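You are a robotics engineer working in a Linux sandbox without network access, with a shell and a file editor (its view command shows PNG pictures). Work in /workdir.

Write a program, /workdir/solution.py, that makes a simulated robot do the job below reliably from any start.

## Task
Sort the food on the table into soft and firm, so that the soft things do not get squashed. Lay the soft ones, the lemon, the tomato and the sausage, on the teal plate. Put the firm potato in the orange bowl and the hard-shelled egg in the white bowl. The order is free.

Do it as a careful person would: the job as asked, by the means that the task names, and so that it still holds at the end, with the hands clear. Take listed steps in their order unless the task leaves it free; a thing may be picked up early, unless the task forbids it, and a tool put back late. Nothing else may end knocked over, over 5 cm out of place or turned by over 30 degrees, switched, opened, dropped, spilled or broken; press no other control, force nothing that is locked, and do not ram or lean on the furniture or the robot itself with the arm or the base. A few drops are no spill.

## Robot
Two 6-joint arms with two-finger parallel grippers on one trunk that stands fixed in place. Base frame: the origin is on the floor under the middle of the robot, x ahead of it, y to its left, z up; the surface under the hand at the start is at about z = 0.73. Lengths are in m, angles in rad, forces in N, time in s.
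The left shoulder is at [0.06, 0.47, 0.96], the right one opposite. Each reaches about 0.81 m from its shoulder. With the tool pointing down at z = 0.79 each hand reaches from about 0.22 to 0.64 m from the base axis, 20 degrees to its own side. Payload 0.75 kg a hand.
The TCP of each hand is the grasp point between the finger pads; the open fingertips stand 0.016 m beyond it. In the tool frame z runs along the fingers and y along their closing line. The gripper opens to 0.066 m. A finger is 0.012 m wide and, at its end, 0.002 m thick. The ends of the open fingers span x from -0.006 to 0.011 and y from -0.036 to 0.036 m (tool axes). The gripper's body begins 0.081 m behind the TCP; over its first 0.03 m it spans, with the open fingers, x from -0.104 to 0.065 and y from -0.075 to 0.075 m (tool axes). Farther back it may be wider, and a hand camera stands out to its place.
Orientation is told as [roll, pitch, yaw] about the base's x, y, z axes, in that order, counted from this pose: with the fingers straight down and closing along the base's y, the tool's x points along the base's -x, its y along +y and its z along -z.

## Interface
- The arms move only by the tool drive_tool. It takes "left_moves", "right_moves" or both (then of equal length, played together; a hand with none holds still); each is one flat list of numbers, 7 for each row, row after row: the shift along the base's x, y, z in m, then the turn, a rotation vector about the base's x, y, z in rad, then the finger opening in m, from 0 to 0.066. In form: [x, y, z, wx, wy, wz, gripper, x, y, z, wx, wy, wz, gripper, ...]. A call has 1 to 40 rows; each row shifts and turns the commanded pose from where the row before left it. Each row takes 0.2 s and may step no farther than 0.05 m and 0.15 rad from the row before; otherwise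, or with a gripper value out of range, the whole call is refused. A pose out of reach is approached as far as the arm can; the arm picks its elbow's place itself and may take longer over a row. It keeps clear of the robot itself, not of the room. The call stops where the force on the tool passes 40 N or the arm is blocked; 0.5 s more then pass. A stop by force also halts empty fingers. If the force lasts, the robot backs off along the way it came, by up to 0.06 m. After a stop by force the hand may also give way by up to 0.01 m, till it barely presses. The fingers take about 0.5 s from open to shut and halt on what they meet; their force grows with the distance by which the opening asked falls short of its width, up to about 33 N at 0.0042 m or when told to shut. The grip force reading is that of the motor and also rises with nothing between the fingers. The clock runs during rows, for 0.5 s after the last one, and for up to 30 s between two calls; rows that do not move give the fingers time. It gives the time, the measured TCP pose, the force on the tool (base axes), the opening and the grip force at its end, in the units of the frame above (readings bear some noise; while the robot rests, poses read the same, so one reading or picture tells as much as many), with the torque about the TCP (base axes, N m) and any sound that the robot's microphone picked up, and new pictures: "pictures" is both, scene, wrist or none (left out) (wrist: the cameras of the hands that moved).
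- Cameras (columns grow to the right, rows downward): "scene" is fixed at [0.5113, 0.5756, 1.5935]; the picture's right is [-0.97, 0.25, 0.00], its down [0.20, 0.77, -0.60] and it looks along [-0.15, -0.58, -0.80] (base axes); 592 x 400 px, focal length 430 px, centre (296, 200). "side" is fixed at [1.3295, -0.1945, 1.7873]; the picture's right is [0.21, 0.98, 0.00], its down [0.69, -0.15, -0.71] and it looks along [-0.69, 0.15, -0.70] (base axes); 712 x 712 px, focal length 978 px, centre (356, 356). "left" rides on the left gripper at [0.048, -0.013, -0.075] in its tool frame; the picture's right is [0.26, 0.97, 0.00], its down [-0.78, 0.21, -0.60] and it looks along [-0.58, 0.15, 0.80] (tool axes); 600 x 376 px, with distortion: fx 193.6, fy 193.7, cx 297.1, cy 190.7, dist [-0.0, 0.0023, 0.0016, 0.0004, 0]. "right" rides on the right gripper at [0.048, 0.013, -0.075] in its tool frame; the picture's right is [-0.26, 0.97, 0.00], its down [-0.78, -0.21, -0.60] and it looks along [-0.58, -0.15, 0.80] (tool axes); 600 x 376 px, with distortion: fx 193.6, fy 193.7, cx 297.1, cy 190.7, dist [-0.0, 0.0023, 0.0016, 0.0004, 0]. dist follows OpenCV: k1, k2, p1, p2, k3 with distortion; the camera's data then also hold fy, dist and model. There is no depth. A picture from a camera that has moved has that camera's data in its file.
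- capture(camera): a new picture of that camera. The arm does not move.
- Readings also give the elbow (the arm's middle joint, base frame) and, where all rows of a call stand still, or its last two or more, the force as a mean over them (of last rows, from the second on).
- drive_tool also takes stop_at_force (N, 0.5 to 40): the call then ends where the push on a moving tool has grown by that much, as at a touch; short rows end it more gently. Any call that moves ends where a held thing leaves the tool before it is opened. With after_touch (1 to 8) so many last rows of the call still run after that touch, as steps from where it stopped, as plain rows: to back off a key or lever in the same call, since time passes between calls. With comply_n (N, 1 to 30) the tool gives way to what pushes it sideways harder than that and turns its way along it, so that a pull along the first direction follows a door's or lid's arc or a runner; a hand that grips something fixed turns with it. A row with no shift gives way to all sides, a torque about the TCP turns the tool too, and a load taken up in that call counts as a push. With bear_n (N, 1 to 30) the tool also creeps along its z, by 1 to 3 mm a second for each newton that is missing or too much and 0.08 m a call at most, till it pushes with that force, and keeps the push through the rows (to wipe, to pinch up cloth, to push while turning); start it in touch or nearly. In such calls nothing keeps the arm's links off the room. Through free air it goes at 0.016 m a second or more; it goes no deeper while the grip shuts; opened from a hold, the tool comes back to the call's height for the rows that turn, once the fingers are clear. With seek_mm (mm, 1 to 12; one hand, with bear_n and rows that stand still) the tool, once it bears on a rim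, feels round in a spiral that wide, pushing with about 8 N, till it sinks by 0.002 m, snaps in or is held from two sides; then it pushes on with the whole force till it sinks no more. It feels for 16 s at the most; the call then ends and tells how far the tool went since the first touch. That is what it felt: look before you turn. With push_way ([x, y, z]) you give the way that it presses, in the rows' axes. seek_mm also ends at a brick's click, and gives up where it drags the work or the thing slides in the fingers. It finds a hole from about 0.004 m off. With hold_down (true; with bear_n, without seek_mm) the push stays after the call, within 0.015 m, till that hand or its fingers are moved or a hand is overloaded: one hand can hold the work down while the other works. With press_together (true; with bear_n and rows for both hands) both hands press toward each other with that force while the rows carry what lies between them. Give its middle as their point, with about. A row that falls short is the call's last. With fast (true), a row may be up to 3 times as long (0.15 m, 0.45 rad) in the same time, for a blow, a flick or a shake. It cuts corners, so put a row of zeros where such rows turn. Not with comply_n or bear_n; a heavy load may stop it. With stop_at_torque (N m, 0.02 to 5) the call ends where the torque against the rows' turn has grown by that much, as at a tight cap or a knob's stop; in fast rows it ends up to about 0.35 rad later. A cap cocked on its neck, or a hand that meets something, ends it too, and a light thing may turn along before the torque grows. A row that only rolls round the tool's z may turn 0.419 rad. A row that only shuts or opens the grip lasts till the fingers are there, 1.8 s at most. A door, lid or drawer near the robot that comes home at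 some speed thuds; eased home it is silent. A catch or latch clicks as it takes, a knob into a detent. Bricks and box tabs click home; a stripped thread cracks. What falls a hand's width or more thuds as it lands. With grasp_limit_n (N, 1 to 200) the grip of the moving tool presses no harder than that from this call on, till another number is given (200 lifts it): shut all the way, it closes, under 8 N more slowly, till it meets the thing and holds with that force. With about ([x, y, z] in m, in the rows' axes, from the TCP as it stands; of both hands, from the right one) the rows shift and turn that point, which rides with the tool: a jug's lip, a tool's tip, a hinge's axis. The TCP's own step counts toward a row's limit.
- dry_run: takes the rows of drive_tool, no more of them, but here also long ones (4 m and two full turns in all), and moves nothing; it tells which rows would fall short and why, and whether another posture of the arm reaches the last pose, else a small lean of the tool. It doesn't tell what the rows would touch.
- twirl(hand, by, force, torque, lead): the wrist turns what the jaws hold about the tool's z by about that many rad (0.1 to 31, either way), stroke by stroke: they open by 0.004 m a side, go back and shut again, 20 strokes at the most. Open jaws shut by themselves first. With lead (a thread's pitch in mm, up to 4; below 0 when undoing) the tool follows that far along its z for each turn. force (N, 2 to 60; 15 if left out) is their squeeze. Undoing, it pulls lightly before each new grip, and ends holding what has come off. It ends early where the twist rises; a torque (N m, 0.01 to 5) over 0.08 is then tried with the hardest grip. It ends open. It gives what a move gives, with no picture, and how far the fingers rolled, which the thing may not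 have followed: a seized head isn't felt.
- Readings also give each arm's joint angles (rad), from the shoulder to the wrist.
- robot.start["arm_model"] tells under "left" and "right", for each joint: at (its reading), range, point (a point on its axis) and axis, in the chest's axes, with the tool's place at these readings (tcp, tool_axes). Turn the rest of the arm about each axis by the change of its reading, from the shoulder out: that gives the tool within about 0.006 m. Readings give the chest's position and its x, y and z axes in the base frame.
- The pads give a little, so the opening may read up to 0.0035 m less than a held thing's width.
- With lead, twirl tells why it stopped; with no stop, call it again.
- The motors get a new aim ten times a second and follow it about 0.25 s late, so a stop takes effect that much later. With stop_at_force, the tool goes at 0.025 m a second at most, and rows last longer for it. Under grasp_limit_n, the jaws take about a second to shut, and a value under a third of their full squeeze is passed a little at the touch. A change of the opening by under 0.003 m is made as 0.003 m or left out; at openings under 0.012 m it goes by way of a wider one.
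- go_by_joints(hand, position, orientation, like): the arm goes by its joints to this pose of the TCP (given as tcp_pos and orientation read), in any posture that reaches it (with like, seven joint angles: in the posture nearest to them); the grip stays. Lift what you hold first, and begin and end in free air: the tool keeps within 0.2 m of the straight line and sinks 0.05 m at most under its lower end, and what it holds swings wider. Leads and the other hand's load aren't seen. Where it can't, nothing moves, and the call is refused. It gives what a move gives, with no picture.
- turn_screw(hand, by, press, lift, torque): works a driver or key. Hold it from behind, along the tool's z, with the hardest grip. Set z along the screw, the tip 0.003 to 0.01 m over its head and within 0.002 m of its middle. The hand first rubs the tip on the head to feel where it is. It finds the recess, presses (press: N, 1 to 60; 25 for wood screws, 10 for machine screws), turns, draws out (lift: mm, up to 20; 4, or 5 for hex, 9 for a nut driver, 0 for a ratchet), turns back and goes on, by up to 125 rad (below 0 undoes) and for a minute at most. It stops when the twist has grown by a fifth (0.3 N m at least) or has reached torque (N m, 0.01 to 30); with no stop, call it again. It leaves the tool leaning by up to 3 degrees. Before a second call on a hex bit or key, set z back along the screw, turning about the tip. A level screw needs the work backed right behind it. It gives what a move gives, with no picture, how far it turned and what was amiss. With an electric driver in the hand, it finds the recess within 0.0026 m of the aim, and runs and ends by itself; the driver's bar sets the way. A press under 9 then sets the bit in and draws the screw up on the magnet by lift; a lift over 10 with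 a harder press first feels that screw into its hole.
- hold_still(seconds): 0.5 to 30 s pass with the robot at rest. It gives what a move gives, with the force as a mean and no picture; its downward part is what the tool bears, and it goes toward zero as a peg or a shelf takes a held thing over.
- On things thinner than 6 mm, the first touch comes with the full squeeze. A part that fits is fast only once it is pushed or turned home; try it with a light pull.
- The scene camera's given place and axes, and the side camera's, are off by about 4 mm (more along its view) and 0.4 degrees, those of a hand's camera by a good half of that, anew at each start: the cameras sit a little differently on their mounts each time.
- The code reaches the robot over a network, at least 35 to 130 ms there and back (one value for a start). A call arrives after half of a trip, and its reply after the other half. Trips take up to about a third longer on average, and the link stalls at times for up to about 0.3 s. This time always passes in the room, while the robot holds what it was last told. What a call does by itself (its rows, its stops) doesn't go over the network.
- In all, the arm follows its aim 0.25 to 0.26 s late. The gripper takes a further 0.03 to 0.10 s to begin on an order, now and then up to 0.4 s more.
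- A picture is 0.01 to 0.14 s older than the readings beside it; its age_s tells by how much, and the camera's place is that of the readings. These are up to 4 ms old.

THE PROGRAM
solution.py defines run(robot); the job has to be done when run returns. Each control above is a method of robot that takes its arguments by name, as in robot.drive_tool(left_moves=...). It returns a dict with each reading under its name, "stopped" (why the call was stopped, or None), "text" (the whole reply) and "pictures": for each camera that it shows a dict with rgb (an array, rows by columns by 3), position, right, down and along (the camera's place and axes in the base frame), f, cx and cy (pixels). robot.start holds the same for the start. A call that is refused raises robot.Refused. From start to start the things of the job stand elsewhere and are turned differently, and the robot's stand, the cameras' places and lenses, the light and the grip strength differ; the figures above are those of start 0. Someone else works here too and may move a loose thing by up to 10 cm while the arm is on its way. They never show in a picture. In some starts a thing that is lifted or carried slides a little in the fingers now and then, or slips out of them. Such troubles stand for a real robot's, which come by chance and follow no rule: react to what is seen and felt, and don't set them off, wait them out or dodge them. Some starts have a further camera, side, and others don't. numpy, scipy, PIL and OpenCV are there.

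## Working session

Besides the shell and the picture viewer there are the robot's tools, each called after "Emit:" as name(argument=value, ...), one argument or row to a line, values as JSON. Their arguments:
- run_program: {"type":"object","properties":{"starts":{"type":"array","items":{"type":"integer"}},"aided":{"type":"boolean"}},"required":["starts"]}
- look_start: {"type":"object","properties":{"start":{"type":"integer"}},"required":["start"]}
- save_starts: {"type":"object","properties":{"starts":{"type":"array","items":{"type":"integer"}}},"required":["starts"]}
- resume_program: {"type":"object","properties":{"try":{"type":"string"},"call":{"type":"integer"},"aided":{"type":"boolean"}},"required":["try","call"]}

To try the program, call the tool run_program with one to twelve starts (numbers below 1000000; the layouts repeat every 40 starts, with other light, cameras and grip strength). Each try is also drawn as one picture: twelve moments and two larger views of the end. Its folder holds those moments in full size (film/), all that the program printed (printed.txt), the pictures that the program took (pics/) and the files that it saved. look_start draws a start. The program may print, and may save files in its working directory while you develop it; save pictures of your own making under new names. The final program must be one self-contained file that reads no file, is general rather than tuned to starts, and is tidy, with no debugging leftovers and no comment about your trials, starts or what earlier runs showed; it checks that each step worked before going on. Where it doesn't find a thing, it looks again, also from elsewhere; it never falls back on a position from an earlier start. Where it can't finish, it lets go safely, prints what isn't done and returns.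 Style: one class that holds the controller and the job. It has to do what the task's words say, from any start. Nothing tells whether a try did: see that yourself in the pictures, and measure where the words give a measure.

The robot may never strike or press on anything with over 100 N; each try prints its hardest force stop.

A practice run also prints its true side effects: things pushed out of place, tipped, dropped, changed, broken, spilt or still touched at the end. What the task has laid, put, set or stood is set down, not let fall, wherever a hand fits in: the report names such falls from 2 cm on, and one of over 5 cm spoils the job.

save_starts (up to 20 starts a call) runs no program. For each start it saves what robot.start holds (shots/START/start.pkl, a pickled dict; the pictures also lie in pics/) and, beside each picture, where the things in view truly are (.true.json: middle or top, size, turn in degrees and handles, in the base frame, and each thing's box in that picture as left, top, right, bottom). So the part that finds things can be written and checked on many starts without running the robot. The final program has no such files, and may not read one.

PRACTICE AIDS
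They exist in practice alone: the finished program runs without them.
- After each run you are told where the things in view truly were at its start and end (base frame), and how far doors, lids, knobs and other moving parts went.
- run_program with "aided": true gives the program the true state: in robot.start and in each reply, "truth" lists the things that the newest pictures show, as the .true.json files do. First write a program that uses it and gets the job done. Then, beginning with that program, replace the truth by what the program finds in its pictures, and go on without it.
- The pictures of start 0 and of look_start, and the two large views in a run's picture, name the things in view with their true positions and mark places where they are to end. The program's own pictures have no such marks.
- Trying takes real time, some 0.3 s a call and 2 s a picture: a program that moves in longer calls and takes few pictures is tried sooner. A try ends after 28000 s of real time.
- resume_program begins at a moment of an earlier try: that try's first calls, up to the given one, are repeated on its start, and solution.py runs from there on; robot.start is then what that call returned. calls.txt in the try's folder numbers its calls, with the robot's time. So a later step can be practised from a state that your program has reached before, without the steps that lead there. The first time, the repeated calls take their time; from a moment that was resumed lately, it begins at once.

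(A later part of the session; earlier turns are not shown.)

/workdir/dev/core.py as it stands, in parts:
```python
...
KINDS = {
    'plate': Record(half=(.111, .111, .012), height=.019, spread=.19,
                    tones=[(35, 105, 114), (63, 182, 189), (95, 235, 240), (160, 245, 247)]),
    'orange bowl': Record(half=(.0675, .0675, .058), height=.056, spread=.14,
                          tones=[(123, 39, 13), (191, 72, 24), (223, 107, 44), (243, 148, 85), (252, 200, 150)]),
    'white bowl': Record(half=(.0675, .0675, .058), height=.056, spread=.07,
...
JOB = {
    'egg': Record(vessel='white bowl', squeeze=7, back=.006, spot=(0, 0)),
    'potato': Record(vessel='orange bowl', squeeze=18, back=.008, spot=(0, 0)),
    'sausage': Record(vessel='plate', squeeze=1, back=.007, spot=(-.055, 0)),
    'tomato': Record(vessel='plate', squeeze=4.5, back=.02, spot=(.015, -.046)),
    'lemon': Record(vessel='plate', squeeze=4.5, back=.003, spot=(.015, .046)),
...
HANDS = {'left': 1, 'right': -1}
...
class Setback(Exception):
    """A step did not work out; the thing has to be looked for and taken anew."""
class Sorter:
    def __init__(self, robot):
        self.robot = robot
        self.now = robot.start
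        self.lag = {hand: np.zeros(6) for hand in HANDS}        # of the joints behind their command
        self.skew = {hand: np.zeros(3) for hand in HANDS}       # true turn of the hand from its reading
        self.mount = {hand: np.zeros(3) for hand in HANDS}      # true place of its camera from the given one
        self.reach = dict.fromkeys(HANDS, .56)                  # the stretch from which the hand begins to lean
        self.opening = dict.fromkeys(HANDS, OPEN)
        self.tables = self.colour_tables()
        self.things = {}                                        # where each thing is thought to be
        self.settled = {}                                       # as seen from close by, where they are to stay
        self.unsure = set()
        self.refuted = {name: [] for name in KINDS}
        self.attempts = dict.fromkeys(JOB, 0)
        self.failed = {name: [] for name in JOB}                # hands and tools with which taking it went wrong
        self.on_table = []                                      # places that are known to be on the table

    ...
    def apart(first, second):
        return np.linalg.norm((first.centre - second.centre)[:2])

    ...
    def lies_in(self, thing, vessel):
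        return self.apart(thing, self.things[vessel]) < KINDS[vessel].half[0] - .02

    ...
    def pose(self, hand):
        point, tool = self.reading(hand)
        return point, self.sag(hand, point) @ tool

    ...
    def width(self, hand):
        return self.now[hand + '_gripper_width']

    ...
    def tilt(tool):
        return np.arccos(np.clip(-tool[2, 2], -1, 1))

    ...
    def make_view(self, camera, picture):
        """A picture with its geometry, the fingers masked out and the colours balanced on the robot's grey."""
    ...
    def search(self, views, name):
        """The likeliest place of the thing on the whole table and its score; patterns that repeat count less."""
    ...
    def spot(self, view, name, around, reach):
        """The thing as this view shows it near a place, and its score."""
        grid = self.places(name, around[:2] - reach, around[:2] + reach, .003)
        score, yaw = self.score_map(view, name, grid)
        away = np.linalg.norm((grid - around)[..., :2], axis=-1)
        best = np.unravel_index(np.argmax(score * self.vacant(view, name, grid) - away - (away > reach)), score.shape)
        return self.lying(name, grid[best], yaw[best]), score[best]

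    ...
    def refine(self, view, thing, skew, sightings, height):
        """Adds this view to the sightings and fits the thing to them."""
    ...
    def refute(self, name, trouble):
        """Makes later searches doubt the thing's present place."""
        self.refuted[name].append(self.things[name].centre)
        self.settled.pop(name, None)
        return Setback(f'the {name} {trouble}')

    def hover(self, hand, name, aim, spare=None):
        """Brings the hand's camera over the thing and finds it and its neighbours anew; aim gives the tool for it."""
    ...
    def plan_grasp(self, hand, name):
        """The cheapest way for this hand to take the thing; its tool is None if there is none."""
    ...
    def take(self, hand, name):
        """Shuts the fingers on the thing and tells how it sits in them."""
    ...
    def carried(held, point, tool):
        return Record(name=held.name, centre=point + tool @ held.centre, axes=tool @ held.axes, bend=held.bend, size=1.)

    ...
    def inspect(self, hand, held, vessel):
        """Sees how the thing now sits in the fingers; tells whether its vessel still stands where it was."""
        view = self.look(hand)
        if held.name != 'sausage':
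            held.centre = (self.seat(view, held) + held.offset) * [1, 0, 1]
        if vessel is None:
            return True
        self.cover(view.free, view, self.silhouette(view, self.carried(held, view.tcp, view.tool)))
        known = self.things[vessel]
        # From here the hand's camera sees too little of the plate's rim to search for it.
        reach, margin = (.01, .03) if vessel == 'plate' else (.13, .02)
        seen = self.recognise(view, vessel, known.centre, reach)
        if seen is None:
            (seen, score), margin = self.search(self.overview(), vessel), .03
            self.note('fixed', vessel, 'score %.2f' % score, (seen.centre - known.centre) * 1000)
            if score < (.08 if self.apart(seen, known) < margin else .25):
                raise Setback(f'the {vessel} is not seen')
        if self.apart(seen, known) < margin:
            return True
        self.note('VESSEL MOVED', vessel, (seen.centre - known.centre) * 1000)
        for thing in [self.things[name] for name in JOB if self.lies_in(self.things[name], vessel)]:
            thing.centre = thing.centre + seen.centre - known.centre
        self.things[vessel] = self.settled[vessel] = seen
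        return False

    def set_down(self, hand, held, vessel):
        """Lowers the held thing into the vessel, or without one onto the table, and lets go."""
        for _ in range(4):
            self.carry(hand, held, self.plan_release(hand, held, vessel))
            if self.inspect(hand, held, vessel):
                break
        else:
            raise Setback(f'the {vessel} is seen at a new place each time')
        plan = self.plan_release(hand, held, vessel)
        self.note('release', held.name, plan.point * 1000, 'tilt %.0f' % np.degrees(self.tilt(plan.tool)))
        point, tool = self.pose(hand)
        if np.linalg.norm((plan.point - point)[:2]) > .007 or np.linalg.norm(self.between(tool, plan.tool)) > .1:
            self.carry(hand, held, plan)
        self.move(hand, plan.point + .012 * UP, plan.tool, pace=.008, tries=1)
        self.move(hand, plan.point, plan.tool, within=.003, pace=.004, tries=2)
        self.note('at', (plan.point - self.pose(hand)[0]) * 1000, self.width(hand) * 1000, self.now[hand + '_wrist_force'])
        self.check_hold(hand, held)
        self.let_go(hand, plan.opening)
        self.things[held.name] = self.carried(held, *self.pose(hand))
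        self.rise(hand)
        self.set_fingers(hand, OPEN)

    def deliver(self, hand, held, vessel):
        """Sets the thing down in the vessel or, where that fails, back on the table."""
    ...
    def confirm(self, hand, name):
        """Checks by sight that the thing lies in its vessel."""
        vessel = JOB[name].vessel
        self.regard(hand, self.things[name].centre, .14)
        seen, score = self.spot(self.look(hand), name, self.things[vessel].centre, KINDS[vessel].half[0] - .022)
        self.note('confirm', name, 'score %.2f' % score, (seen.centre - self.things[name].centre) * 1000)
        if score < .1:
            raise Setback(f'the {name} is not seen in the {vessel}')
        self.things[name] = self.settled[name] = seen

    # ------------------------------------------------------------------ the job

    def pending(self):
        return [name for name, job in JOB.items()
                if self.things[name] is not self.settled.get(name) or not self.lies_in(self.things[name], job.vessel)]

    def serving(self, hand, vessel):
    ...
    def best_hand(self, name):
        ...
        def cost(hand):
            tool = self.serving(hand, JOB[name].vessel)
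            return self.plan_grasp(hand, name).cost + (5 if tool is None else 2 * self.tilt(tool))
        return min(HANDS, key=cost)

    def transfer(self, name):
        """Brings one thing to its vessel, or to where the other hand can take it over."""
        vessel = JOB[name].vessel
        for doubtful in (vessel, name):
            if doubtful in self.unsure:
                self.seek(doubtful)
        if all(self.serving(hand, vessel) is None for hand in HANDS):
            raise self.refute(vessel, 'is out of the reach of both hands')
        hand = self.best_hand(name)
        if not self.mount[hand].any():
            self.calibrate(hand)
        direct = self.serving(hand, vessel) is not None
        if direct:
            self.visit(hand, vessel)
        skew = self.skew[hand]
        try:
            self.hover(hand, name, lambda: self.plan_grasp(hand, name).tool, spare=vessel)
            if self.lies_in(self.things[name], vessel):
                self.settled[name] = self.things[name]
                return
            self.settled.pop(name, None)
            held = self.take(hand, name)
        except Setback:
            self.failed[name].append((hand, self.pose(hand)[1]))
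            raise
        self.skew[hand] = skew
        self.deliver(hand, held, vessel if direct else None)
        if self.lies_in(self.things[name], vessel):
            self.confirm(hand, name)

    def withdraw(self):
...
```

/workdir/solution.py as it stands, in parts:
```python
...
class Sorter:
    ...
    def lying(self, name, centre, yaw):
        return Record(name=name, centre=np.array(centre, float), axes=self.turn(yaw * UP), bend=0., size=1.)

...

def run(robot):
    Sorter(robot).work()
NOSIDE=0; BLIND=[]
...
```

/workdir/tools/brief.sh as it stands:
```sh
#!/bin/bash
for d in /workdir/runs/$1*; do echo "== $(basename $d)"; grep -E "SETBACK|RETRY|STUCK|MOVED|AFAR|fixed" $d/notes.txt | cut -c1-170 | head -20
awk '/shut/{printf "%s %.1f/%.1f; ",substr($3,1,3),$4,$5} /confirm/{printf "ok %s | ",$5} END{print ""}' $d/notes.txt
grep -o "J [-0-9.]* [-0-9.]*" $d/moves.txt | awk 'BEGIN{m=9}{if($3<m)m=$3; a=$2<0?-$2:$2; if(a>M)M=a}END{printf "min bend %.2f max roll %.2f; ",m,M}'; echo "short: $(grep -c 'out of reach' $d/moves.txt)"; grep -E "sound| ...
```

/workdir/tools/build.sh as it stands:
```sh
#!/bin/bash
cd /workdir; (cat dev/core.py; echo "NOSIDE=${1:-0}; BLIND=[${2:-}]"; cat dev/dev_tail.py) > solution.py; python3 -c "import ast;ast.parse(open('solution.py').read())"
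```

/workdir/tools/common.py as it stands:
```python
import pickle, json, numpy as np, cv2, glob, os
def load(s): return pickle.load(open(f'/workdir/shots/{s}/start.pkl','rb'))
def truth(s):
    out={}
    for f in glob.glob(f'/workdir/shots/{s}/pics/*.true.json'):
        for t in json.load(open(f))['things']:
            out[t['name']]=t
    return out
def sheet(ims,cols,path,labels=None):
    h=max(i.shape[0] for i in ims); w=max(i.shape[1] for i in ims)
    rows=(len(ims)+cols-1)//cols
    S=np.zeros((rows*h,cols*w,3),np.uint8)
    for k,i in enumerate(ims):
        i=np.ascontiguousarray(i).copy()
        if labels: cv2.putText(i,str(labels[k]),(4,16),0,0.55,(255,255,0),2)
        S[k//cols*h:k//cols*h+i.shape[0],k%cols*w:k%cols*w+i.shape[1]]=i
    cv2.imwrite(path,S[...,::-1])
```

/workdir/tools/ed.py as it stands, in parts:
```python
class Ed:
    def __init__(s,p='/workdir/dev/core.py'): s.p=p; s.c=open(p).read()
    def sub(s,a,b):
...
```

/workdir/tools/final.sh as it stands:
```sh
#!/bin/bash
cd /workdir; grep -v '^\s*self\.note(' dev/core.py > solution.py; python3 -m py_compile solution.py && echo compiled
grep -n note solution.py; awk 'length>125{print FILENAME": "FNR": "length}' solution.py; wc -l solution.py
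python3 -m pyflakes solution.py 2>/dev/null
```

```bash
cd /workdir; cat tools/show.py; for s in 652 529 488; do echo == $s; grep -E "visit white|release egg|^[0-9]+ at |confirm egg" runs/038_start$s/notes.txt | head -4 | cut -c1-140; done
```

```text
import sys; sys.path.insert(0,'/workdir/tools')
from common import *
# show.py run t0-t1,t0-t1 cols [scale]
L=pickle.load(open(glob.glob(f'/workdir/runs/{sys.argv[1]}*/log.pkl')[0],'rb')); ims=[];lab=[]
spans=[[float(x) for x in s.split('-')] for s in sys.argv[2].split(',')]; k=float(sys.argv[4]) if len(sys.argv)>4 else .7
for c,r,*_ in L:
    if any(a<=r['t']<=b for a,b in spans) and c in r['pictures']:
        im=r['pictures'][c]['rgb']; kk=k*600/im.shape[1] if im.shape[0]<500 else k*376/im.shape[0]
        ims.append(cv2.resize(im,None,fx=kk,fy=kk,interpolation=cv2.INTER_AREA)); lab.append('%s %.0f'%(c,r['t']))
sheet(ims,int(sys.argv[3]),'/workdir/view/a.png',lab)
== 652
28 visit white bowl [ 644.2 -187.7  787.4] skew [-1.1  3.2 -0.3]
62 release egg [ 644.3 -187.6  764.3] tilt 24
66 at [ 0.5 -0.3  0.1] 40.599999999999994 [-20.1, -9.4, 6.8]
74 confirm egg score 0.69 [-0.1 14.  -2.3]
== 529
30 visit white bowl [ 677.5 -185.2  785.7] skew [ 1.5 -0.2  0.7]
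64 release egg [ 676.9 -185.4  766.4] tilt 33
68 at [-0.1  0.5  2.5] 40.5 [-25.0, -12.3, 7.1]
77 confirm egg score 0.67 [ 4.8  6.2 -4.6]
== 488
31 visit white bowl [ 657.3 -187.9  786.9] skew [-0.3  1.2 -0.1]
70 release egg [ 654.5 -189.3  763.8] tilt 28
73 at [1.  1.3 1.7] 41.099999999999994 [-18.1, -8.3, 6.0]
83 confirm egg score 0.66 [13.4 -8.3 -5.7]
```

```bash
cd /workdir; awk '$1>57 && $1<78' runs/038_start652/moves.txt | cut -c1-130; awk '$1>55 && $1<85' runs/038_start652/notes.txt | cut -c1-120 | grep -E "white|egg"; python3 tools/show.py 038_start241 169-171,177-179 2 .9; grep -h confirm runs/03[4-8]*/notes.txt | awk '{if(!($3 in m)||$5<m[$3])m[$3]=$5}END{for(k in m)print k,m[k]}'
```

```text
57.6 right 6 [ 530.  -180.5  827. ] [  1.9 -15.7  25.3] [-0.9, 1.1, -9.8] 40.6 7.4 J 0.00 0.81  []
59.2 right 4 [ 588.7 -182.5  840.4] [  1.8 -22.4  25.2] [-16.3, -7.3, 1.8] 40.6 7.5 J 0.01 0.79  []
60.6 right 4 [ 646.  -187.   837.1] [  1.4 -28.   25.8] [-23.6, -10.4, 1.3] 40.6 8.0 J 0.04 0.78  []
61.5 right 1 [ 646.9 -186.8  837.1] [  1.4 -28.   25.8] [-23.2, -10.6, 1.7] 40.6 7.3 J 0.04 0.79  []
64.2 right 9 [ 642.2 -187.5  776.6] [  1.4 -27.5  25.6] [0.9, 0.6, 5.0] 40.6 7.3 J 0.04 0.67  []
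65.7 right 5 [ 643.8 -187.3  764.2] [  1.2 -27.7  25.7] [-20.1, -9.4, 6.8] 40.6 8.0 J 0.04 0.64  []
66.9 right 2 [ 643.9 -187.2  761.7] [  1.2 -27.6  25.7] [-9.7, -4.6, 4.2] 56.6 0.0 J 0.04 0.64  []
68.9 right 7 [ 642.6 -188.5  793.5] [  1.  -26.7  26. ] [0.9, -0.1, -9.4] 56.6 0.0 J 0.03 0.72  []
70.9 right 7 [ 649.2 -185.2  874.9] [  1.3 -28.   25.3] [2.4, 0.7, -8.1] 56.6 0.0 J 0.03 0.89  []
71.9 right 2 [ 650.6 -185.   879. ] [  1.  -28.5  25.4] [25.6, 11.3, -3.0] 65.5 0.1 J 0.02 0.89  []
73.5 right 5 [ 607.8 -203.3  894.8] [  1.5 -20.3  25.8] [23.5, 11.8, -2.8] 65.5 0.1 J 0.04 1.02  []
74.2 right 1 [ 607.4 -203.8  894.6] [  1.6 -20.2  25.7] [23.3, 12.2, -3.2] 65.5 0.0 J 0.04 1.02  []
75.7 right 4 [ 508.3 -228.6  948.3] [  0.4 -16.7  30.8] [15.3, 7.9, -3.1] 65.5 0.1 J 0.03 1.01  []
77.1 right 4 [ 403.5 -251.7  995.7] [ -0.5 -11.9  36.5] [13.7, 6.8, -0.8] 65.5 0.1 J 0.01 1.14  []
56 carry egg bottom 78
59 carry egg bottom 78
62 seat egg [ 1.2 -0.   4.7] [-0.2 -0.5  6.6]
62   sees white bowl score 0.34 agree 0.98 moved [-15.8   8.1   0.2]
62 release egg [ 644.3 -187.6  764.3] tilt 24
74 confirm egg score 0.69 [-0.1 14.  -2.3]
80 survey white bowl [ 624.  -189.4  786. ] score 0.50
80 survey egg [ 640.  -172.1  755.4] score 0.28
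tomato 0.63
sausage 0.41
potato 0.33
egg 0.57
lemon 0.54
```

View /workdir/view/a.png

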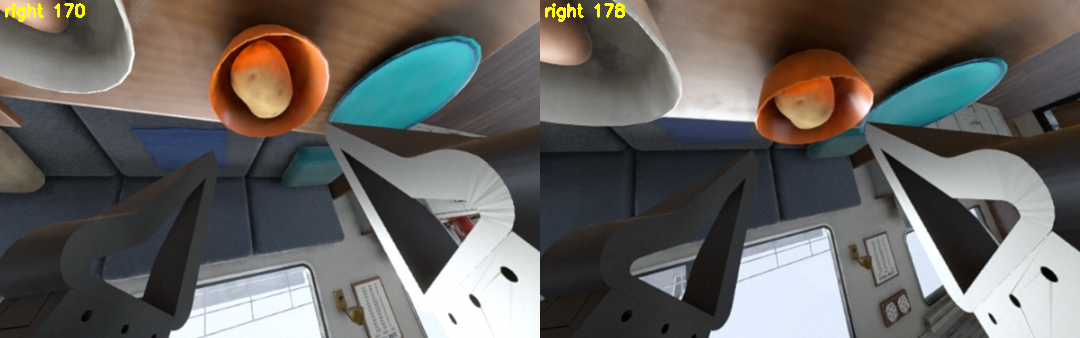

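```bash
cd /workdir; cat tools/common.py | head -50; awk '$1>15 && $1<58' runs/038_start652/moves.txt | cut -c1-110 | head -14
```

```text
import pickle, json, numpy as np, cv2, glob, os
def load(s): return pickle.load(open(f'/workdir/shots/{s}/start.pkl','rb'))
def truth(s):
    out={}
    for f in glob.glob(f'/workdir/shots/{s}/pics/*.true.json'):
        for t in json.load(open(f))['things']:
            out[t['name']]=t
    return out
def sheet(ims,cols,path,labels=None):
    h=max(i.shape[0] for i in ims); w=max(i.shape[1] for i in ims)
    rows=(len(ims)+cols-1)//cols
    S=np.zeros((rows*h,cols*w,3),np.uint8)
    for k,i in enumerate(ims):
        i=np.ascontiguousarray(i).copy()
        if labels: cv2.putText(i,str(labels[k]),(4,16),0,0.55,(255,255,0),2)
        S[k//cols*h:k//cols*h+i.shape[0],k%cols*w:k%cols*w+i.shape[1]]=i
    cv2.imwrite(path,S[...,::-1])
15.5 right 1 [ 199.3 -305.1 1082.9] [ 0.   0.4 46.1] [5.8, 6.7, 2.2] 65.9 0.1 J 0.00 1.67  []
17.1 right 5 [ 300.3 -280.  1041.8] [-1.1 -3.5 41.8] [-9.0, -6.3, -4.6] 65.9 0.0 J -0.02 1.43  []
18.7 right 5 [ 401.8 -254.6  998.4] [-1.8 -8.8 36.9] [-11.4, -6.7, -2.6] 65.9 0.0 J -0.02 1.22  []
20.2 right 5 [ 503.4 -229.6  955. ] [ -0.9 -13.8  31.1] [-13.8, -8.0, -2.0] 65.9 0.1 J -0.01 1.10  []
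21.8 right 5 [ 603.9 -203.9  913.7] [  0.2 -18.2  25.4] [-22.0, -10.9, -2.2] 65.9 0.0 J 0.00 1.13  []
22.6 right 1 [ 604.7 -203.7  914. ] [  0.2 -18.3  25.3] [-22.5, -10.3, -2.7] 65.9 0.0 J 0.00 1.13  []
24.0 right 3 [ 601.3 -207.9  930.2] [  0.2 -16.6  25.8] [1.8, 1.4, -7.5] 65.9 0.0 J 0.01 1.21  []
24.8 right 1 [ 601.4 -207.9  931.4] [  0.2 -16.6  25.8] [1.6, 1.6, -8.3] 65.9 0.0 J 0.01 1.22  []
26.7 right 6 [ 614.5 -201.2  874.3] [  0.1 -18.2  25.8] [3.3, 0.3, 5.4] 65.9 0.0 J 0.00 1.06  []
27.5 right 1 [ 614.5 -201.1  873.5] [  0.1 -18.2  25.8] [0.2, -0.7, 4.8] 65.9 0.0 J 0.00 1.06  []
29.3 right 5 [ 505.1 -193.8  878.5] [  0.2 -10.2  28. ] [18.6, 11.8, -2.2] 65.9 0.0 J -0.01 1.02  []
30.9 right 5 [ 399.4 -183.   892.1] [ 1.1 -2.9 30. ] [12.7, 9.6, -3.5] 65.9 0.2 J 0.01 1.08  []
31.7 right 1 [ 397.3 -183.   891.8] [ 1.3 -2.6 29.9] [10.7, 9.0, -5.7] 65.9 0.1 J 0.02 1.08  []
33.3 right 2 [ 396.5 -183.6  892.2] [ 1.2 -2.3 29.9] [5.3, 3.6, -5.9] 62.0 0.1 J 0.02 1.09  []
```

```bash
cd /workdir; cat > tools/tbowl.py <<'E'
import sys; sys.path.insert(0,'/workdir/tools'); sys.path.insert(0,'/workdir/dev')
from common import *
import core
from types import SimpleNamespace as R
np.set_printoptions(precision=1,suppress=True)
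core.Sorter.note=lambda *a:None
L=pickle.load(open(glob.glob(f'/workdir/runs/{sys.argv[1]}*/log.pkl')[0],'rb'))
st=load(0); x=core.Sorter(R(start=st))
for c,r,sk,m,th in L:
    if c in('scene','side') and r['t']<float(sys.argv[2]):
        v=x.make_view(c,r['pictures'][c]); x.things={}
        s,sc=x.search([v],'white bowl'); s,_=x.refine(v,s,np.zeros(3),[],s.centre[2]) if 0 else (s,0)
        s2,sc2=x.spot(v,'white bowl',s.centre,.012)
        print(c,'%.0f'%r['t'],s2.centre*1000,'%.2f'%sc2)
E
for s in 038_start652 035_start105; do python3 tools/tbowl.py $s 90; done
```

```text
scene 8 [ 644. -188.  786.] 0.55
side 8 [ 644. -184.  786.] 0.70
scene 61 [ 624. -180.  786.] 0.26
side 61 [ 621. -176.  786.] 0.30
scene 80 [ 624. -192.  786.] 0.42
side 80 [ 627. -188.  786.] 0.59
scene 8 [ 652. -124.  786.] 0.80
side 8 [ 668. -124.  786.] 0.65
scene 67 [ 652. -124.  786.] 0.46
side 67 [ 664. -128.  786.] 0.23
scene 87 [ 644. -128.  786.] 0.69
side 87 [ 659. -132.  786.] 0.54
```

```bash
cd /workdir; for d in runs/03[4578]_*; do grep -A1 " seat " $d/notes.txt | grep -E "sees .* bowl" | sed "s/^/$(basename $d) /" | awk '{s=$0; sub(/.*moved \[/,"",s); sub(/\]/,"",s); split(s,a," "); printf "%s:%s %.2f (%.0f,%.0f)  ", substr($1,10), substr($4,1,1), $7, a[1], a[2]}'; done | fold -w 180
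```

```text
18:w 0.74 (1,0)  18:o 0.58 (2,-2)  21:w 0.69 (0,-1)  21:o 0.56 (-0,0)  26:w 0.76 (0,2)  26:o 0.62 (1,-1)  28:w 0.67 (2,-0)  28:o 0.52 (-2,1)  86:o 0.60 (-2,2)  94:o 0.37 (-2,-5)  9
4:w 0.72 (-0,0)  105:w 0.60 (-1,-1)  105:o 0.43 (-0,-3)  147:w 0.71 (1,1)  147:o 0.54 (0,-5)  26:w 0.75 (1,2)  26:o 0.58 (-0,-1)  62:w 0.71 (1,1)  62:o 0.42 (-0,-2)  86:w 0.70 (0,-
1)  86:o 0.62 (-2,2)  86:w 0.53 (-10,-3)  86:o 0.61 (-2,3)  200:w 0.61 (-1,-0)  200:o 0.57 (1,-2)  241:w 0.75 (0,-0)  241:o 0.52 (5,-3)  282:w 0.64 (2,-1)  282:o 0.57 (-4,3)  323:w
 0.56 (-0,-0)  323:o 0.33 (-1,0)  364:w 0.68 (1,0)  364:o 0.52 (3,-2)  405:w 0.50 (1,2)  405:o 0.60 (-3,-2)  447:w 0.70 (0,-0)  447:o 0.46 (-4,-3)  488:w 0.66 (-1,-1)  488:o 0.23 (
3,-1)  529:w 0.57 (-1,-1)  529:o 0.42 (-2,-2)  570:w 0.73 (0,1)  570:o 0.54 (0,-3)  611:w 0.77 (-0,0)  611:o 0.49 (-1,0)  652:w 0.34 (-16,8)  652:o 0.32 (-1,-2)  
```

```bash
cd /workdir; cp dev/core.py dev/core_038.py; cat tools/ed.py | head -20; python3 - <<'E'
p='dev/core.py'; s=open(p).read()
def sub(a,b):
    global s
    assert s.count(a)==1,(s.count(a),a); s=s.replace(a,b)
sub("""        self.unsure = set()
""","""        self.unsure = set()                                     # hardly seen by the fixed cameras
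        self.confirmed = set()                                  # seen in their vessels since they were last held
""")
sub("""        reach, margin = (.01, .03) if vessel == 'plate' else (.13, .02)
""","""        reach, margin = (.01, .03) if vessel == 'plate' else (.13, .008)
""")
sub("""        self.things[vessel] = self.settled[vessel] = seen
        return False
""","""        self.things[vessel] = self.settled[vessel] = seen
        return self.apart(seen, known) < .02
""")
sub('''"""Sees how the thing now sits in the fingers; tells whether its vessel still stands where it was."""''',
    '''"""Sees how the thing now sits in the fingers and where its vessel stands; tells whether that is below."""''')
sub("""        self.things[held.name] = self.carried(held, *self.pose(hand))
""","""        self.things[held.name] = self.settled[held.name] = self.carried(held, *self.pose(hand))
""")
sub("""        if score < .1:
            raise Setback(f'the {name} is not seen in the {vessel}')
        self.things[name] = self.settled[name] = seen
""","""        if score < .18:
            raise self.refute(name, f'is not seen in the {vessel}')
        self.things[name] = self.settled[name] = seen
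        self.confirmed.add(name)
""")
sub("""    def pending(self):
        return [name for name, job in JOB.items()
                if self.things[name] is not self.settled.get(name) or not self.lies_in(self.things[name], job.vessel)]
""","""    def placed(self, name):
        return self.lies_in(self.things[name], JOB[name].vessel)

    def pending(self):
        return [name for name in JOB if not (
            name in self.confirmed and self.things[name] is self.settled.get(name) and self.placed(name))]
""")
sub("""            return self.plan_grasp(hand, name).cost + (5 if tool is None else 2 * self.tilt(tool))
""","""            taking = 0 if self.placed(name) else self.plan_grasp(hand, name).cost
            return taking + (5 if tool is None else 2 * self.tilt(tool))
""")
sub("""        skew = self.skew[hand]
        try:
            self.hover(hand, name, lambda: self.plan_grasp(hand, name).tool, spare=vessel)
            if self.lies_in(self.things[name], vessel):
                self.settled[name] = self.things[name]
                return
            self.settled.pop(name, None)
            held = self.take(hand, name)
        except Setback:
            self.failed[name].append((hand, self.pose(hand)[1]))
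            raise
        self.skew[hand] = skew
        self.deliver(hand, held, vessel if direct else None)
        if self.lies_in(self.things[name], vessel):
            self.confirm(hand, name)
""","""        held = None if self.placed(name) else self.fetch(hand, name)
        if held:
            self.deliver(hand, held, vessel if direct else None)
        if self.placed(name):
            self.confirm(hand, name)
""")
sub("""    def transfer(self, name):
""","""    def fetch(self, hand, name):
        \"\"\"Finds the thing from close by and takes it, unless it turns out to lie in its vessel.\"\"\"
        skew = self.skew[hand]
        try:
            self.hover(hand, name, lambda: self.plan_grasp(hand, name).tool, spare=JOB[name].vessel)
            self.settled.pop(name, None)
            self.confirmed.discard(name)
            held = None if self.placed(name) else self.take(hand, name)
        except Setback:
            self.failed[name].append((hand, self.pose(hand)[1]))
            raise
        self.skew[hand] = skew      # as it was over the vessel
        return held

    def transfer(self, name):
""")
open(p,'w').write(s)
E
cat > tools/tconf.py <<'E'
import sys; sys.path.insert(0,'/workdir/tools'); sys.path.insert(0,'/workdir/dev')
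from common import *
import core,re
from core import *
from types import SimpleNamespace as R
from multiprocessing import Pool
core.Sorter.note=lambda *a:None
def one(d):
    L=pickle.load(open(d+'/log.pkl','rb')); notes=open(d+'/notes.txt').read().split('\n')
    x=core.Sorter(R(start=load(0))); out=[]
    done={}
    for l in notes:
        m=re.match(r'(\d+) confirm (\w+)',l)
        if m: done[m[2]]=int(m[1])
    for c,r,sk,m,th in L:
        if c in HANDS and th:
            x.now=r; x.skew[c]=sk; x.mount[c]=m; x.things=dict(th)
            if x.width(c)<.0645: continue
            p,tool=x.pose(c)
            for name,job in JOB.items():
                ves=th[job.vessel]; off=(ves.centre-p)@tool
                if r['t']<done.get(name,0)-25 and np.hypot(*off[:2])<.06 and .12<off[2]<.18 and not x.lies_in(th[name],job.vessel):
                    v=x.make_view(c,r['pictures'][c])
                    out.append((name,x.spot(v,name,ves.centre,KINDS[job.vessel].half[0]-.022)[1],d[-9:],r['t']))
    return out
if __name__=='__main__':
    res=sum(Pool(4).map(one,[d for d in glob.glob('/workdir/runs/03[458]_*') if 'start241' not in d]),[])
    for n in JOB:
        r=sorted([a for a in res if a[0]==n],key=lambda a:-a[1]); print(n,len(r),[('%.2f'%a[1],a[2],int(a[3])) for a in r[:3]])
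E
timeout 550 python3 tools/tconf.py
```

```text
class Ed:
    def __init__(s,p='/workdir/dev/core.py'): s.p=p; s.c=open(p).read()
    def sub(s,a,b):
        assert s.c.count(a)==1,(s.c.count(a),a)
        s.c=s.c.replace(a,b)
    def between(s,a,b,new):
        assert s.c.count(a)==1,(s.c.count(a),a)
        i=s.c.index(a); j=s.c.index(b,i) if b else len(s.c)
        s.c=s.c[:i]+new+s.c[j:]
    def save(s): open(s.p,'w').write(s.c)
egg 40 [('0.07', '5_start26', 24), ('0.07', '4_start26', 23), ('0.04', '_start652', 24)]
potato 44 [('0.04', '4_start86', 177), ('0.04', '4_start21', 92), ('0.00', '4_start86', 174)]
sausage 41 [('0.00', '4_start86', 247), ('0.00', '4_start86', 249), ('0.00', '_start364', 159)]
tomato 100 [('0.00', '4_start86', 247), ('0.00', '4_start86', 249), ('0.00', '4_start86', 320)]
lemon 166 [('0.00', '4_start86', 247), ('0.00', '4_start86', 249), ('0.00', '4_start86', 320)]
```

```bash
cd /workdir; tools/build.sh 0 ""; grep -nE "^[0-9]+ (148|149|150|15[1-6])\." runs/038_start241/calls.txt
```

```text
104:104 148.4 s drive_tool
105:105 149.3 s drive_tool
106:106 150.9 s drive_tool
107:107 152.6 s drive_tool
108:108 154.1 s drive_tool
109:109 155.8 s drive_tool
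110:110 155.8 s capture
111:111 156.0 s capture
```

Emit:
resume_program(
  try="038_start241",
  call=105,
  aided=false,
)

```text
start 241: the program ran to its end; ended at 420 s after 191 calls; force stops 1, the hardest at 40 N; side effects: none; picture: runs/039_start241/film.png
truly, at the start (base frame, m): lemon middle [0.419, 0.062, 0.758]; teal melamine plate middle [0.621, 0.2, 0.74], turned 1.0 degrees; tomato middle [0.3, 0.041, 0.756]; sausage middle [0.418, 0.222, 0.742]; potato middle [0.333, -0.067, 0.756], turned -78.0 degrees; orange melamine bowl middle [0.615, -0.042, 0.758], turned -51.0 degrees; egg middle [0.305, -0.33, 0.749], turned 44.0 degrees; white melamine bowl middle [0.583, -0.23, 0.758], turned 180.0 degrees; cream checker middle [0.493, -0.36, 0.746], turned -168.0 degrees; cream checker middle [0.453, -0.4, 0.746], turned -118.0 degrees; cream checker middle [0.533, -0.4, 0.746], turned -171.0 degrees; cream checker middle [0.453, -0.48, 0.746], turned -119.0 degrees
truly, at the end (base frame, m): lemon middle [0.662, 0.231, 0.762]; teal melamine plate middle [0.621, 0.2, 0.74], turned 1.0 degrees; tomato middle [0.617, 0.152, 0.76]; sausage middle [0.578, 0.225, 0.746]; potato middle [0.622, -0.04, 0.76], turned -132.0 degrees; orange melamine bowl middle [0.619, -0.039, 0.758], turned -52.0 degrees; egg middle [0.59, -0.231, 0.753], turned 95.0 degrees; white melamine bowl middle [0.583, -0.23, 0.758], turned 180.0 degrees; cream checker middle [0.453, -0.4, 0.746], turned -118.0 degrees
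resumed True
```

```bash
cd /workdir; grep -vE "carry|sight|seat" runs/039_start241/notes.txt | head -42 | cut -c1-110; tools/brief.sh 039
```

```text
156 survey plate [616. 188. 749.] score 0.66
156 survey orange bowl [616. -52. 786.] score 0.59
156 survey white bowl [ 584. -240.  786.] score 0.65
156 survey tomato [300.  28. 758.] score 0.63
156 survey lemon [420.   48.  758.5] score 0.75
156 survey potato [624. -52. 761.] score 0.56
156 survey sausage [416. 212. 742.] score 0.68
156 survey egg [ 588. -244.  755.] score 0.51
167   sees white bowl score 0.64 agree 1.00 moved [-5.2 10.1  0.1]
167   sees orange bowl score 0.44 agree 0.94 moved [-13.1   3.9   0.1]
167   sees egg score 0.68 agree 1.00 moved [-5.  15.5 -0.2]
172 visit white bowl [ 582.2 -230.7  786.6] skew [-1.7 -0.9 -0.2]
174 confirm egg score 0.67 [ 4.7 -2.7  0.2]
180 survey plate [616. 188. 749.] score 0.66
180 survey orange bowl [616. -48. 786.] score 0.59
180 survey white bowl [ 584. -240.  786.] score 0.65
180 survey tomato [300.  24. 758.] score 0.64
180 survey lemon [420.   48.  758.5] score 0.75
180 survey potato [624. -52. 761.] score 0.55
180 survey sausage [416. 212. 742.] score 0.67
180 survey egg [ 588.  -244.   755.2] score 0.51
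190   sees orange bowl score 0.66 agree 0.98 moved [ 0.6 10.   0.1]
190   sees plate score 0.56 agree 1.00 moved [-18.2   7.7  -0. ]
190   sees potato score 0.32 agree 0.89 moved [-5.7  5.1  0.5]
196 visit orange bowl [621.8 -42.  786.4] skew [-2.1 -1.4 -0.4]
198 confirm potato score 0.37 [ 6.1  4.4 -0.5]
204 survey plate [616. 188. 749.] score 0.66
204 survey orange bowl [616. -48. 786.] score 0.59
204 survey white bowl [ 584. -240.  786.] score 0.65
204 survey tomato [300.  24. 758.] score 0.63
204 survey lemon [420.   48.  758.5] score 0.76
204 survey potato [620.  -52.  761.1] score 0.56
204 survey sausage [416. 212. 742.] score 0.67
204 survey egg [ 588.  -244.   755.2] score 0.51
216   sees plate score 0.52 agree 0.97 moved [ 6.2 16.1  0.1]
222 visit plate [623.9 208.1 749.4] skew [ 4.3 -1.6  0.4]
228   sees sausage score 0.47 agree 0.96 moved [ 1.6 14.7  0.5]
228 take sausage left tilt 0 room 40.8 back 7.5
243 down sausage [ 1.5  1.1 -0.7] [-2.5, 0.7, 6.0]
245 shut sausage 18.9 1.3
254   sees plate score 0.67 agree 0.98 moved [ 2.2 -2.6 -0.4]
254 release sausage [579.1 229.3 758.1] tilt 3
== 039_start241
ok 0.67 | ok 0.37 | sau 18.9/1.3; ok 0.56 | tom 62.6/4.2; ok 0.73 | lem 55.3/3.5; ok 0.80 | 
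min bend 0.76 max roll 0.13; short: 0
```

```bash
cd /workdir; tools/build.sh 1 ""; python3 - <<'E'
s=open('solution.py').read()
s=s.replace("def run(robot):\n    if not robot.start","""class Forced(Dev):
    first=True
    def survey(self):
        super().survey()
        for name in ('egg','sausage'):
            if self.attempts[name]==0:
                self.things[name]=self.lying(name,[.25,.5,.75],0); self.unsure.add(name)
    def serving(self,hand,vessel):
        if vessel=='orange bowl' and hand=='left': return None
        return super().serving(hand,vessel)
    def best_hand(self,name):
        if name=='potato' and self.attempts[name]==1 and self.plan_grasp('left',name).tool is not None: return 'left'
        return super().best_hand(name)
Dev=Forced
def run(robot):
    if not robot.start""")
open('solution.py','w').write(s)
E
python3 -m py_compile solution.py && echo ok
```

```text
ok
```

Emit:
run_program(
  starts=[683,722,813],
  aided=false,
)

```text
start 683: the program ran to its end; ended at 752 s after 505 calls; force stops 0; side effects: none; picture: runs/040_start683/film.png
truly, at the start (base frame, m): lemon middle [0.471, 0.361, 0.758]; teal melamine plate middle [0.687, 0.386, 0.74], turned 77.0 degrees; tomato middle [0.288, 0.141, 0.756]; sausage middle [0.319, 0.359, 0.742]; potato middle [0.415, 0.115, 0.756], turned 161.0 degrees; orange melamine bowl middle [0.655, 0.144, 0.758], turned -59.0 degrees; egg middle [0.365, 0.018, 0.749], turned -160.0 degrees; white melamine bowl middle [0.556, -0.03, 0.758], turned -180.0 degrees; cream checker middle [0.466, -0.16, 0.746], turned -168.0 degrees; cream checker middle [0.426, -0.2, 0.746], turned -118.0 degrees; cream checker middle [0.506, -0.2, 0.746], turned -171.0 degrees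; cream checker middle [0.426, -0.28, 0.746], turned -119.0 degrees
truly, at the end (base frame, m): lemon middle [0.721, 0.435, 0.762]; teal melamine plate middle [0.687, 0.386, 0.74], turned 77.0 degrees; tomato middle [0.707, 0.344, 0.76]; sausage middle [0.63, 0.396, 0.746]; potato middle [0.415, 0.115, 0.756], turned 161.0 degrees; orange melamine bowl middle [0.655, 0.144, 0.758], turned -59.0 degrees; egg middle [0.566, -0.023, 0.753], turned 173.0 degrees; white melamine bowl middle [0.556, -0.03, 0.758], turned -180.0 degrees; cream checker middle [0.426, -0.28, 0.746], turned -119.0 degrees; cream checker middle [0.426, -0.36, 0.746], turned -100.0 degrees; cream checker middle [0.426, -0.2, 0.746], turned -118.0 degrees; cream checker middle [0.426, -0.44, 0.746], turned -127.0 degrees; cream checker middle [0.466, -0.32, 0.746], turned -177.0 degrees; cream checker middle [0.466, -0.4, 0.746], turned -159.0 degrees
Starting anew with the potato: the orange bowl is out of the reach of both hands
Starting anew with the potato: the orange bowl is out of the reach of both hands
Starting anew with the egg: the egg is not where it was seen
Starting anew with the egg: the egg is not where it was seen
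Starting anew with the egg: the egg is not where it was seen
Starting anew with the potato: the orange bowl is not where it was seen
Starting anew with the potato: the orange bowl is out of the reach of both hands
Starting anew with the egg: the egg is not where it was seen
Starting anew with the potato: the orange bowl is not where it was seen
Starting anew with the potato: the orange bowl is out of the reach of both hands
Starting anew with the potato: the orange bowl is not where it was seen
Not done: the potato is not known to lie in the orange bowl.

start 722: the program ran to its end; ended at 538 s after 376 calls; force stops 0; side effects: none; picture: runs/040_start722/film.png
truly, at the start (base frame, m): lemon middle [0.32, 0.187, 0.758]; teal melamine plate middle [0.6, 0.267, 0.74], turned 180.0 degrees; tomato middle [0.438, 0.107, 0.756]; sausage middle [0.4, 0.296, 0.742]; potato middle [0.356, -0.002, 0.756], turned -30.0 degrees; orange melamine bowl middle [0.57, 0.067, 0.758], turned 180.0 degrees; egg middle [0.374, -0.25, 0.749], turned 95.0 degrees; white melamine bowl middle [0.57, -0.093, 0.758], turned 180.0 degrees; cream checker middle [0.48, -0.223, 0.746], turned -168.0 degrees; cream checker middle [0.44, -0.263, 0.746], turned -118.0 degrees; cream checker middle [0.52, -0.263, 0.746], turned -171.0 degrees; cream checker middle [0.44, -0.343, 0.746], turned -119.0 degrees; cream checker middle [0.48, -0.383, 0.746], turned -177.0 degrees; cream checker middle [0.44, -0.423, 0.746], turned -100.0 degrees; red checker middle [0.6, -0.343, 0.746], turned -106.0 degrees; cream checker middle [0.56, -0.383, 0.746], turned -105.0 degrees
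truly, at the end (base frame, m): lemon middle [0.632, 0.316, 0.762]; teal melamine plate middle [0.595, 0.27, 0.74], turned 180.0 degrees; tomato middle [0.599, 0.227, 0.76]; sausage middle [0.541, 0.293, 0.746]; potato middle [0.579, 0.077, 0.761], turned -118.0 degrees; orange melamine bowl middle [0.576, 0.071, 0.758], turned -179.0 degrees; egg middle [0.582, -0.093, 0.753], turned 107.0 degrees; white melamine bowl middle [0.57, -0.093, 0.758], turned 180.0 degrees; cream checker middle [0.44, -0.263, 0.746], turned -118.0 degrees; cream checker middle [0.44, -0.343, 0.746], turned -119.0 degrees; cream checker middle [0.44, -0.423, 0.746], turned -100.0 degrees
Starting anew with the sausage: the sausage is not seen in the plate

start 813: the program ran to its end; ended at 496 s after 358 calls; force stops 0; side effects: none; picture: runs/040_start813/film.png
truly, at the start (base frame, m): lemon middle [0.297, 0.164, 0.758]; teal melamine plate middle [0.56, 0.221, 0.74], turned 87.0 degrees; tomato middle [0.297, 0.048, 0.756]; sausage middle [0.335, 0.318, 0.742]; potato middle [0.426, -0.07, 0.756], turned 152.0 degrees; orange melamine bowl middle [0.569, 0.02, 0.758], turned 87.0 degrees; egg middle [0.303, -0.263, 0.749], turned 44.0 degrees; white melamine bowl middle [0.563, -0.13, 0.758], turned 180.0 degrees; cream checker middle [0.473, -0.26, 0.746], turned -168.0 degrees; cream checker middle [0.433, -0.3, 0.746], turned -118.0 degrees; cream checker middle [0.513, -0.3, 0.746], turned -171.0 degrees; cream checker middle [0.433, -0.38, 0.746], turned -119.0 degrees; cream checker middle [0.473, -0.42, 0.746], turned -177.0 degrees
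truly, at the end (base frame, m): lemon middle [0.592, 0.252, 0.762]; teal melamine plate middle [0.56, 0.221, 0.74], turned 87.0 degrees; tomato middle [0.55, 0.178, 0.76]; sausage middle [0.516, 0.245, 0.746]; potato middle [0.566, 0.012, 0.76], turned 51.0 degrees; orange melamine bowl middle [0.559, 0.012, 0.758], turned 78.0 degrees; egg middle [0.561, -0.129, 0.753], turned 114.0 degrees; white melamine bowl middle [0.563, -0.13, 0.758], turned 180.0 degrees; cream checker middle [0.433, -0.3, 0.746], turned -118.0 degrees; cream checker middle [0.433, -0.38, 0.746], turned -119.0 degrees; cream checker middle [0.433, -0.46, 0.746], turned -100.0 degrees; cream checker middle [0.473, -0.26, 0.746], turned -168.0 degrees; cream checker middle [0.473, -0.42, 0.746], turned -177.0 degrees
```

```bash
cd /workdir; cp solution.py dev/forced_040.py; tools/final.sh; for s in 683 722 813; do echo == $s; grep -E "seek|SETBACK|survey egg|not egg|sees egg|confirm|release" runs/040_start$s/notes.txt | sed 's/  */ /g' | cut -c1-75 | awk 'NR<=44' | paste - - | column -t -s$'\t'; done
```

```text
compiled
1080 solution.py
== 683
== 722
== 813bash: column: command not found
bash: column: command not found
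bash: column: command not found
```

```bash
cd /workdir; for s in 683 722 813; do echo == $s; grep -E "seek|SETBACK egg|SETBACK saus|survey egg|not egg|sees egg|confirm|release" runs/040_start$s/notes.txt | sed 's/  */ /g; s/score //' | cut -c1-60 | awk 'NR<=54' | paste - - - ; done
```

```text
== 683
8 survey egg [368. 20. 751.] 0.70	15 seek egg left [368. 8. 751.] 0.34	20 seek egg left [332. 16. 751.] 0.19
24 seek egg left [348. 336. 751.] 0.12	29 seek egg left [544. 152. 751.] 0.07	38 seek egg right [376. 0. 751.] 0.21
43 seek egg right [328. -8. 751.] 0.12	47 seek egg right [ 396. -360. 751.] 0.13	52 seek egg right [ 412. -192. 751.] 0.12
76 sees egg 0.35 agree 0.94 moved [ 5.4 -2.7 -0.3]	106 release egg [563.6 -43.9 766.7] tilt 28	120 confirm egg 0.69 [10.9 3.7 -3.9]
125 survey egg [568. -24. 755.7] 0.43	125 survey egg [568. -24. 755.7] 0.44	125 survey egg [588. 160. 751.] 0.38
151 sees egg 0.15 agree 0.86 moved [ 41.6 -24. -0.4]	154 sees egg 0.14 agree 0.62 moved [ 43.3 -111.3 0.3]	154 SETBACK egg the egg is not where it was seen
160 survey egg [588. 160. 751.] 0.38	166 seek sausage left [320. 364. 742.] 0.38	172 seek sausage left [324. 364. 742.] 0.39
177 seek sausage left [652. 20. 742.] 0.13	182 seek sausage left [784. 484. 742.] 0.08	191 seek sausage right [ 548. -436. 742.] 0.12
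197 seek sausage right [ 816. -420. 742.] 0.10	202 seek sausage right [ 616. -140. 742.] 0.07	208 seek sausage right [ 676. -304. 742.] 0.09
275 release sausage [630.8 398.4 759.3] tilt 5	291 confirm sausage 0.45 [ 2.1 -0.4 -4.4]	297 survey egg [588. 160. 751.] 0.37
357 release tomato [687.4 344.1 787.3] tilt 24	370 confirm tomato 0.69 [13.1 2. -1.7]	376 survey egg [588. 160. 751.] 0.38
432 release lemon [707.5 429.8 768.9] tilt 24	446 confirm lemon 0.66 [ 6.7 8.1 -10.2]	453 survey egg [588. 160. 751.] 0.38
473 sees egg 0.19 agree 0.86 moved [ 39.9 -24.1 -0.1]	476 not egg 0.00	476 SETBACK egg the egg is not where it was seen
482 survey egg [588. 160. 751.] 0.38	501 sees egg 0.21 agree 0.61 moved [ 38.9 -24.4 -0.3]	501 SETBACK egg the egg is not where it was seen
508 survey egg [588. 160. 751.] 0.37	524 survey egg [564. -24. 755.1] 0.43	524 survey egg [588. 160. 751.] 0.38
547 sees egg 0.15 agree 0.71 moved [ 39.1 -21.7 -0.3]	547 SETBACK egg the egg is not where it was seen	553 survey egg [564. -24. 755.1] 0.17
560 seek egg left [344. 136. 751.] 0.08	565 seek egg left [568. -28. 755.2] 0.12	569 seek egg left [756. 240. 751.] 0.07
574 seek egg left [568. -40. 755.2] 0.08	583 seek egg right [ 660. -488. 751.] 0.08	588 seek egg right [580. -60. 761.3] 0.21
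== 722
7 survey egg [ 376. -240. 751.] 0.40	15 seek egg left [384. 340. 751.] 0.03	20 seek egg left [ 388. -228. 751.] 0.31
24 seek egg left [360. 292. 751.] 0.05	28 seek egg left [384. 328. 751.] 0.08	37 seek egg right [ 456. -340. 751.] 0.06
42 seek egg right [ 808. -444. 751.] 0.17	46 seek egg right [ 380. -256. 751.] 0.36	51 seek egg right [ 456. -424. 751.] 0.06
74 sees egg 0.50 agree 0.96 moved [-8.6 5.3 -0.8]	106 release egg [571.6 -92.1 758.7] tilt 19	121 confirm egg 0.68 [ 8.4 -0.8 -6.9]
126 survey egg [572. -88. 755.] 0.46	159 release potato [349.7 9.8 765.3] tilt 0	174 survey egg [572. -88. 755.] 0.47
236 release potato [559.9 61.5 796.4] tilt 47	249 confirm potato 0.52 [ 15.2 12.2 -20.1]	255 survey egg [572. -88. 755.] 0.46
262 seek sausage left [400. 308. 742.] 0.36	267 seek sausage left [488. 212. 742.] 0.12	272 seek sausage left [388. 300. 742.] 0.48
277 seek sausage left [400. 292. 742.] 0.45	286 seek sausage right [ 780. -548. 742.] 0.13	292 seek sausage right [336. 240. 742.] 0.14
297 seek sausage right [ 544. -496. 742.] 0.11	303 seek sausage right [ 680. -292. 742.] 0.09	356 release sausage [546.6 293.7 759.5] tilt 0
372 confirm sausage 0.17 [-1.2 1.3 4.5]	372 SETBACK sausage the sausage is not seen in the plate	377 survey egg [572. -88. 755.] 0.46
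395 confirm sausage 0.28 [ 5.8 0.5 -0.2]	400 survey egg [572. -88. 755.] 0.47	447 release tomato [592.7 229.4 790.5] tilt 8
459 confirm tomato 0.69 [ 0.5 -0.6 -2.6]	465 survey egg [572. -88. 755.] 0.47	519 release lemon [627.2 316.6 762.7] tilt 8
532 confirm lemon 0.73 [ 3.2 -1.1 -3.4]	537 survey egg [572. -88. 755.] 0.46	
== 813
7 survey egg [ 300. -260. 751.] 0.68	15 seek egg left [348. 360. 751.] 0.04	19 seek egg left [ 300. -236. 751.] 0.12
23 seek egg left [352. 320. 751.] 0.11	28 seek egg left [520. 8. 772.5] 0.03	36 seek egg right [ 308. -244. 751.] 0.22
41 seek egg right [ 292. -244. 751.] 0.33	45 seek egg right [ 412. -364. 751.] 0.11	50 seek egg right [ 716. -252. 751.] 0.07
72 sees egg 0.51 agree 0.91 moved [ 5.6 -16. 0.3]	78 sees egg 0.34 agree 0.89 moved [ 1.6 -0.6 -0.5]	105 release egg [ 556.5 -132.5 766.9] tilt 13
118 confirm egg 0.71 [ 2. -0.1 -1.6]	123 survey egg [ 556. -128. 755.] 0.59	154 release potato [378. -9. 771.8] tilt 2
168 survey egg [ 556. -128. 755.] 0.59	221 release potato [566.4 9.9 783.3] tilt 42	234 confirm potato 0.36 [ 4.9 -3.6 -23.6]
239 survey egg [ 556. -128. 755.] 0.59	247 seek sausage left [324. 324. 742.] 0.37	252 seek sausage left [324. 340. 742.] 0.46
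256 seek sausage left [324. 316. 742.] 0.17	261 seek sausage left [672. 268. 742.] 0.07	269 seek sausage right [ 720. -320. 742.] 0.14
275 seek sausage right [ 716. -328. 742.] 0.19	279 seek sausage right [696. 20. 742.] 0.16	284 seek sausage right [ 720. -356. 742.] 0.10
337 release sausage [517. 248.2 758.3] tilt 0	353 confirm sausage 0.40 [ 5.3 -0.1 1.4]	357 survey egg [ 556. -128. 755.] 0.60
411 release tomato [547. 183.8 787.8] tilt 3	423 confirm tomato 0.65 [ 2.5 -0.8 -3.3]	427 survey egg [ 556. -128. 755.] 0.59
477 release lemon [592.9 258.5 769.7] tilt 5	491 confirm lemon 0.59 [ 2.7 -1.4 -2.3]	496 survey egg [ 556. -128. 755.] 0.59
```

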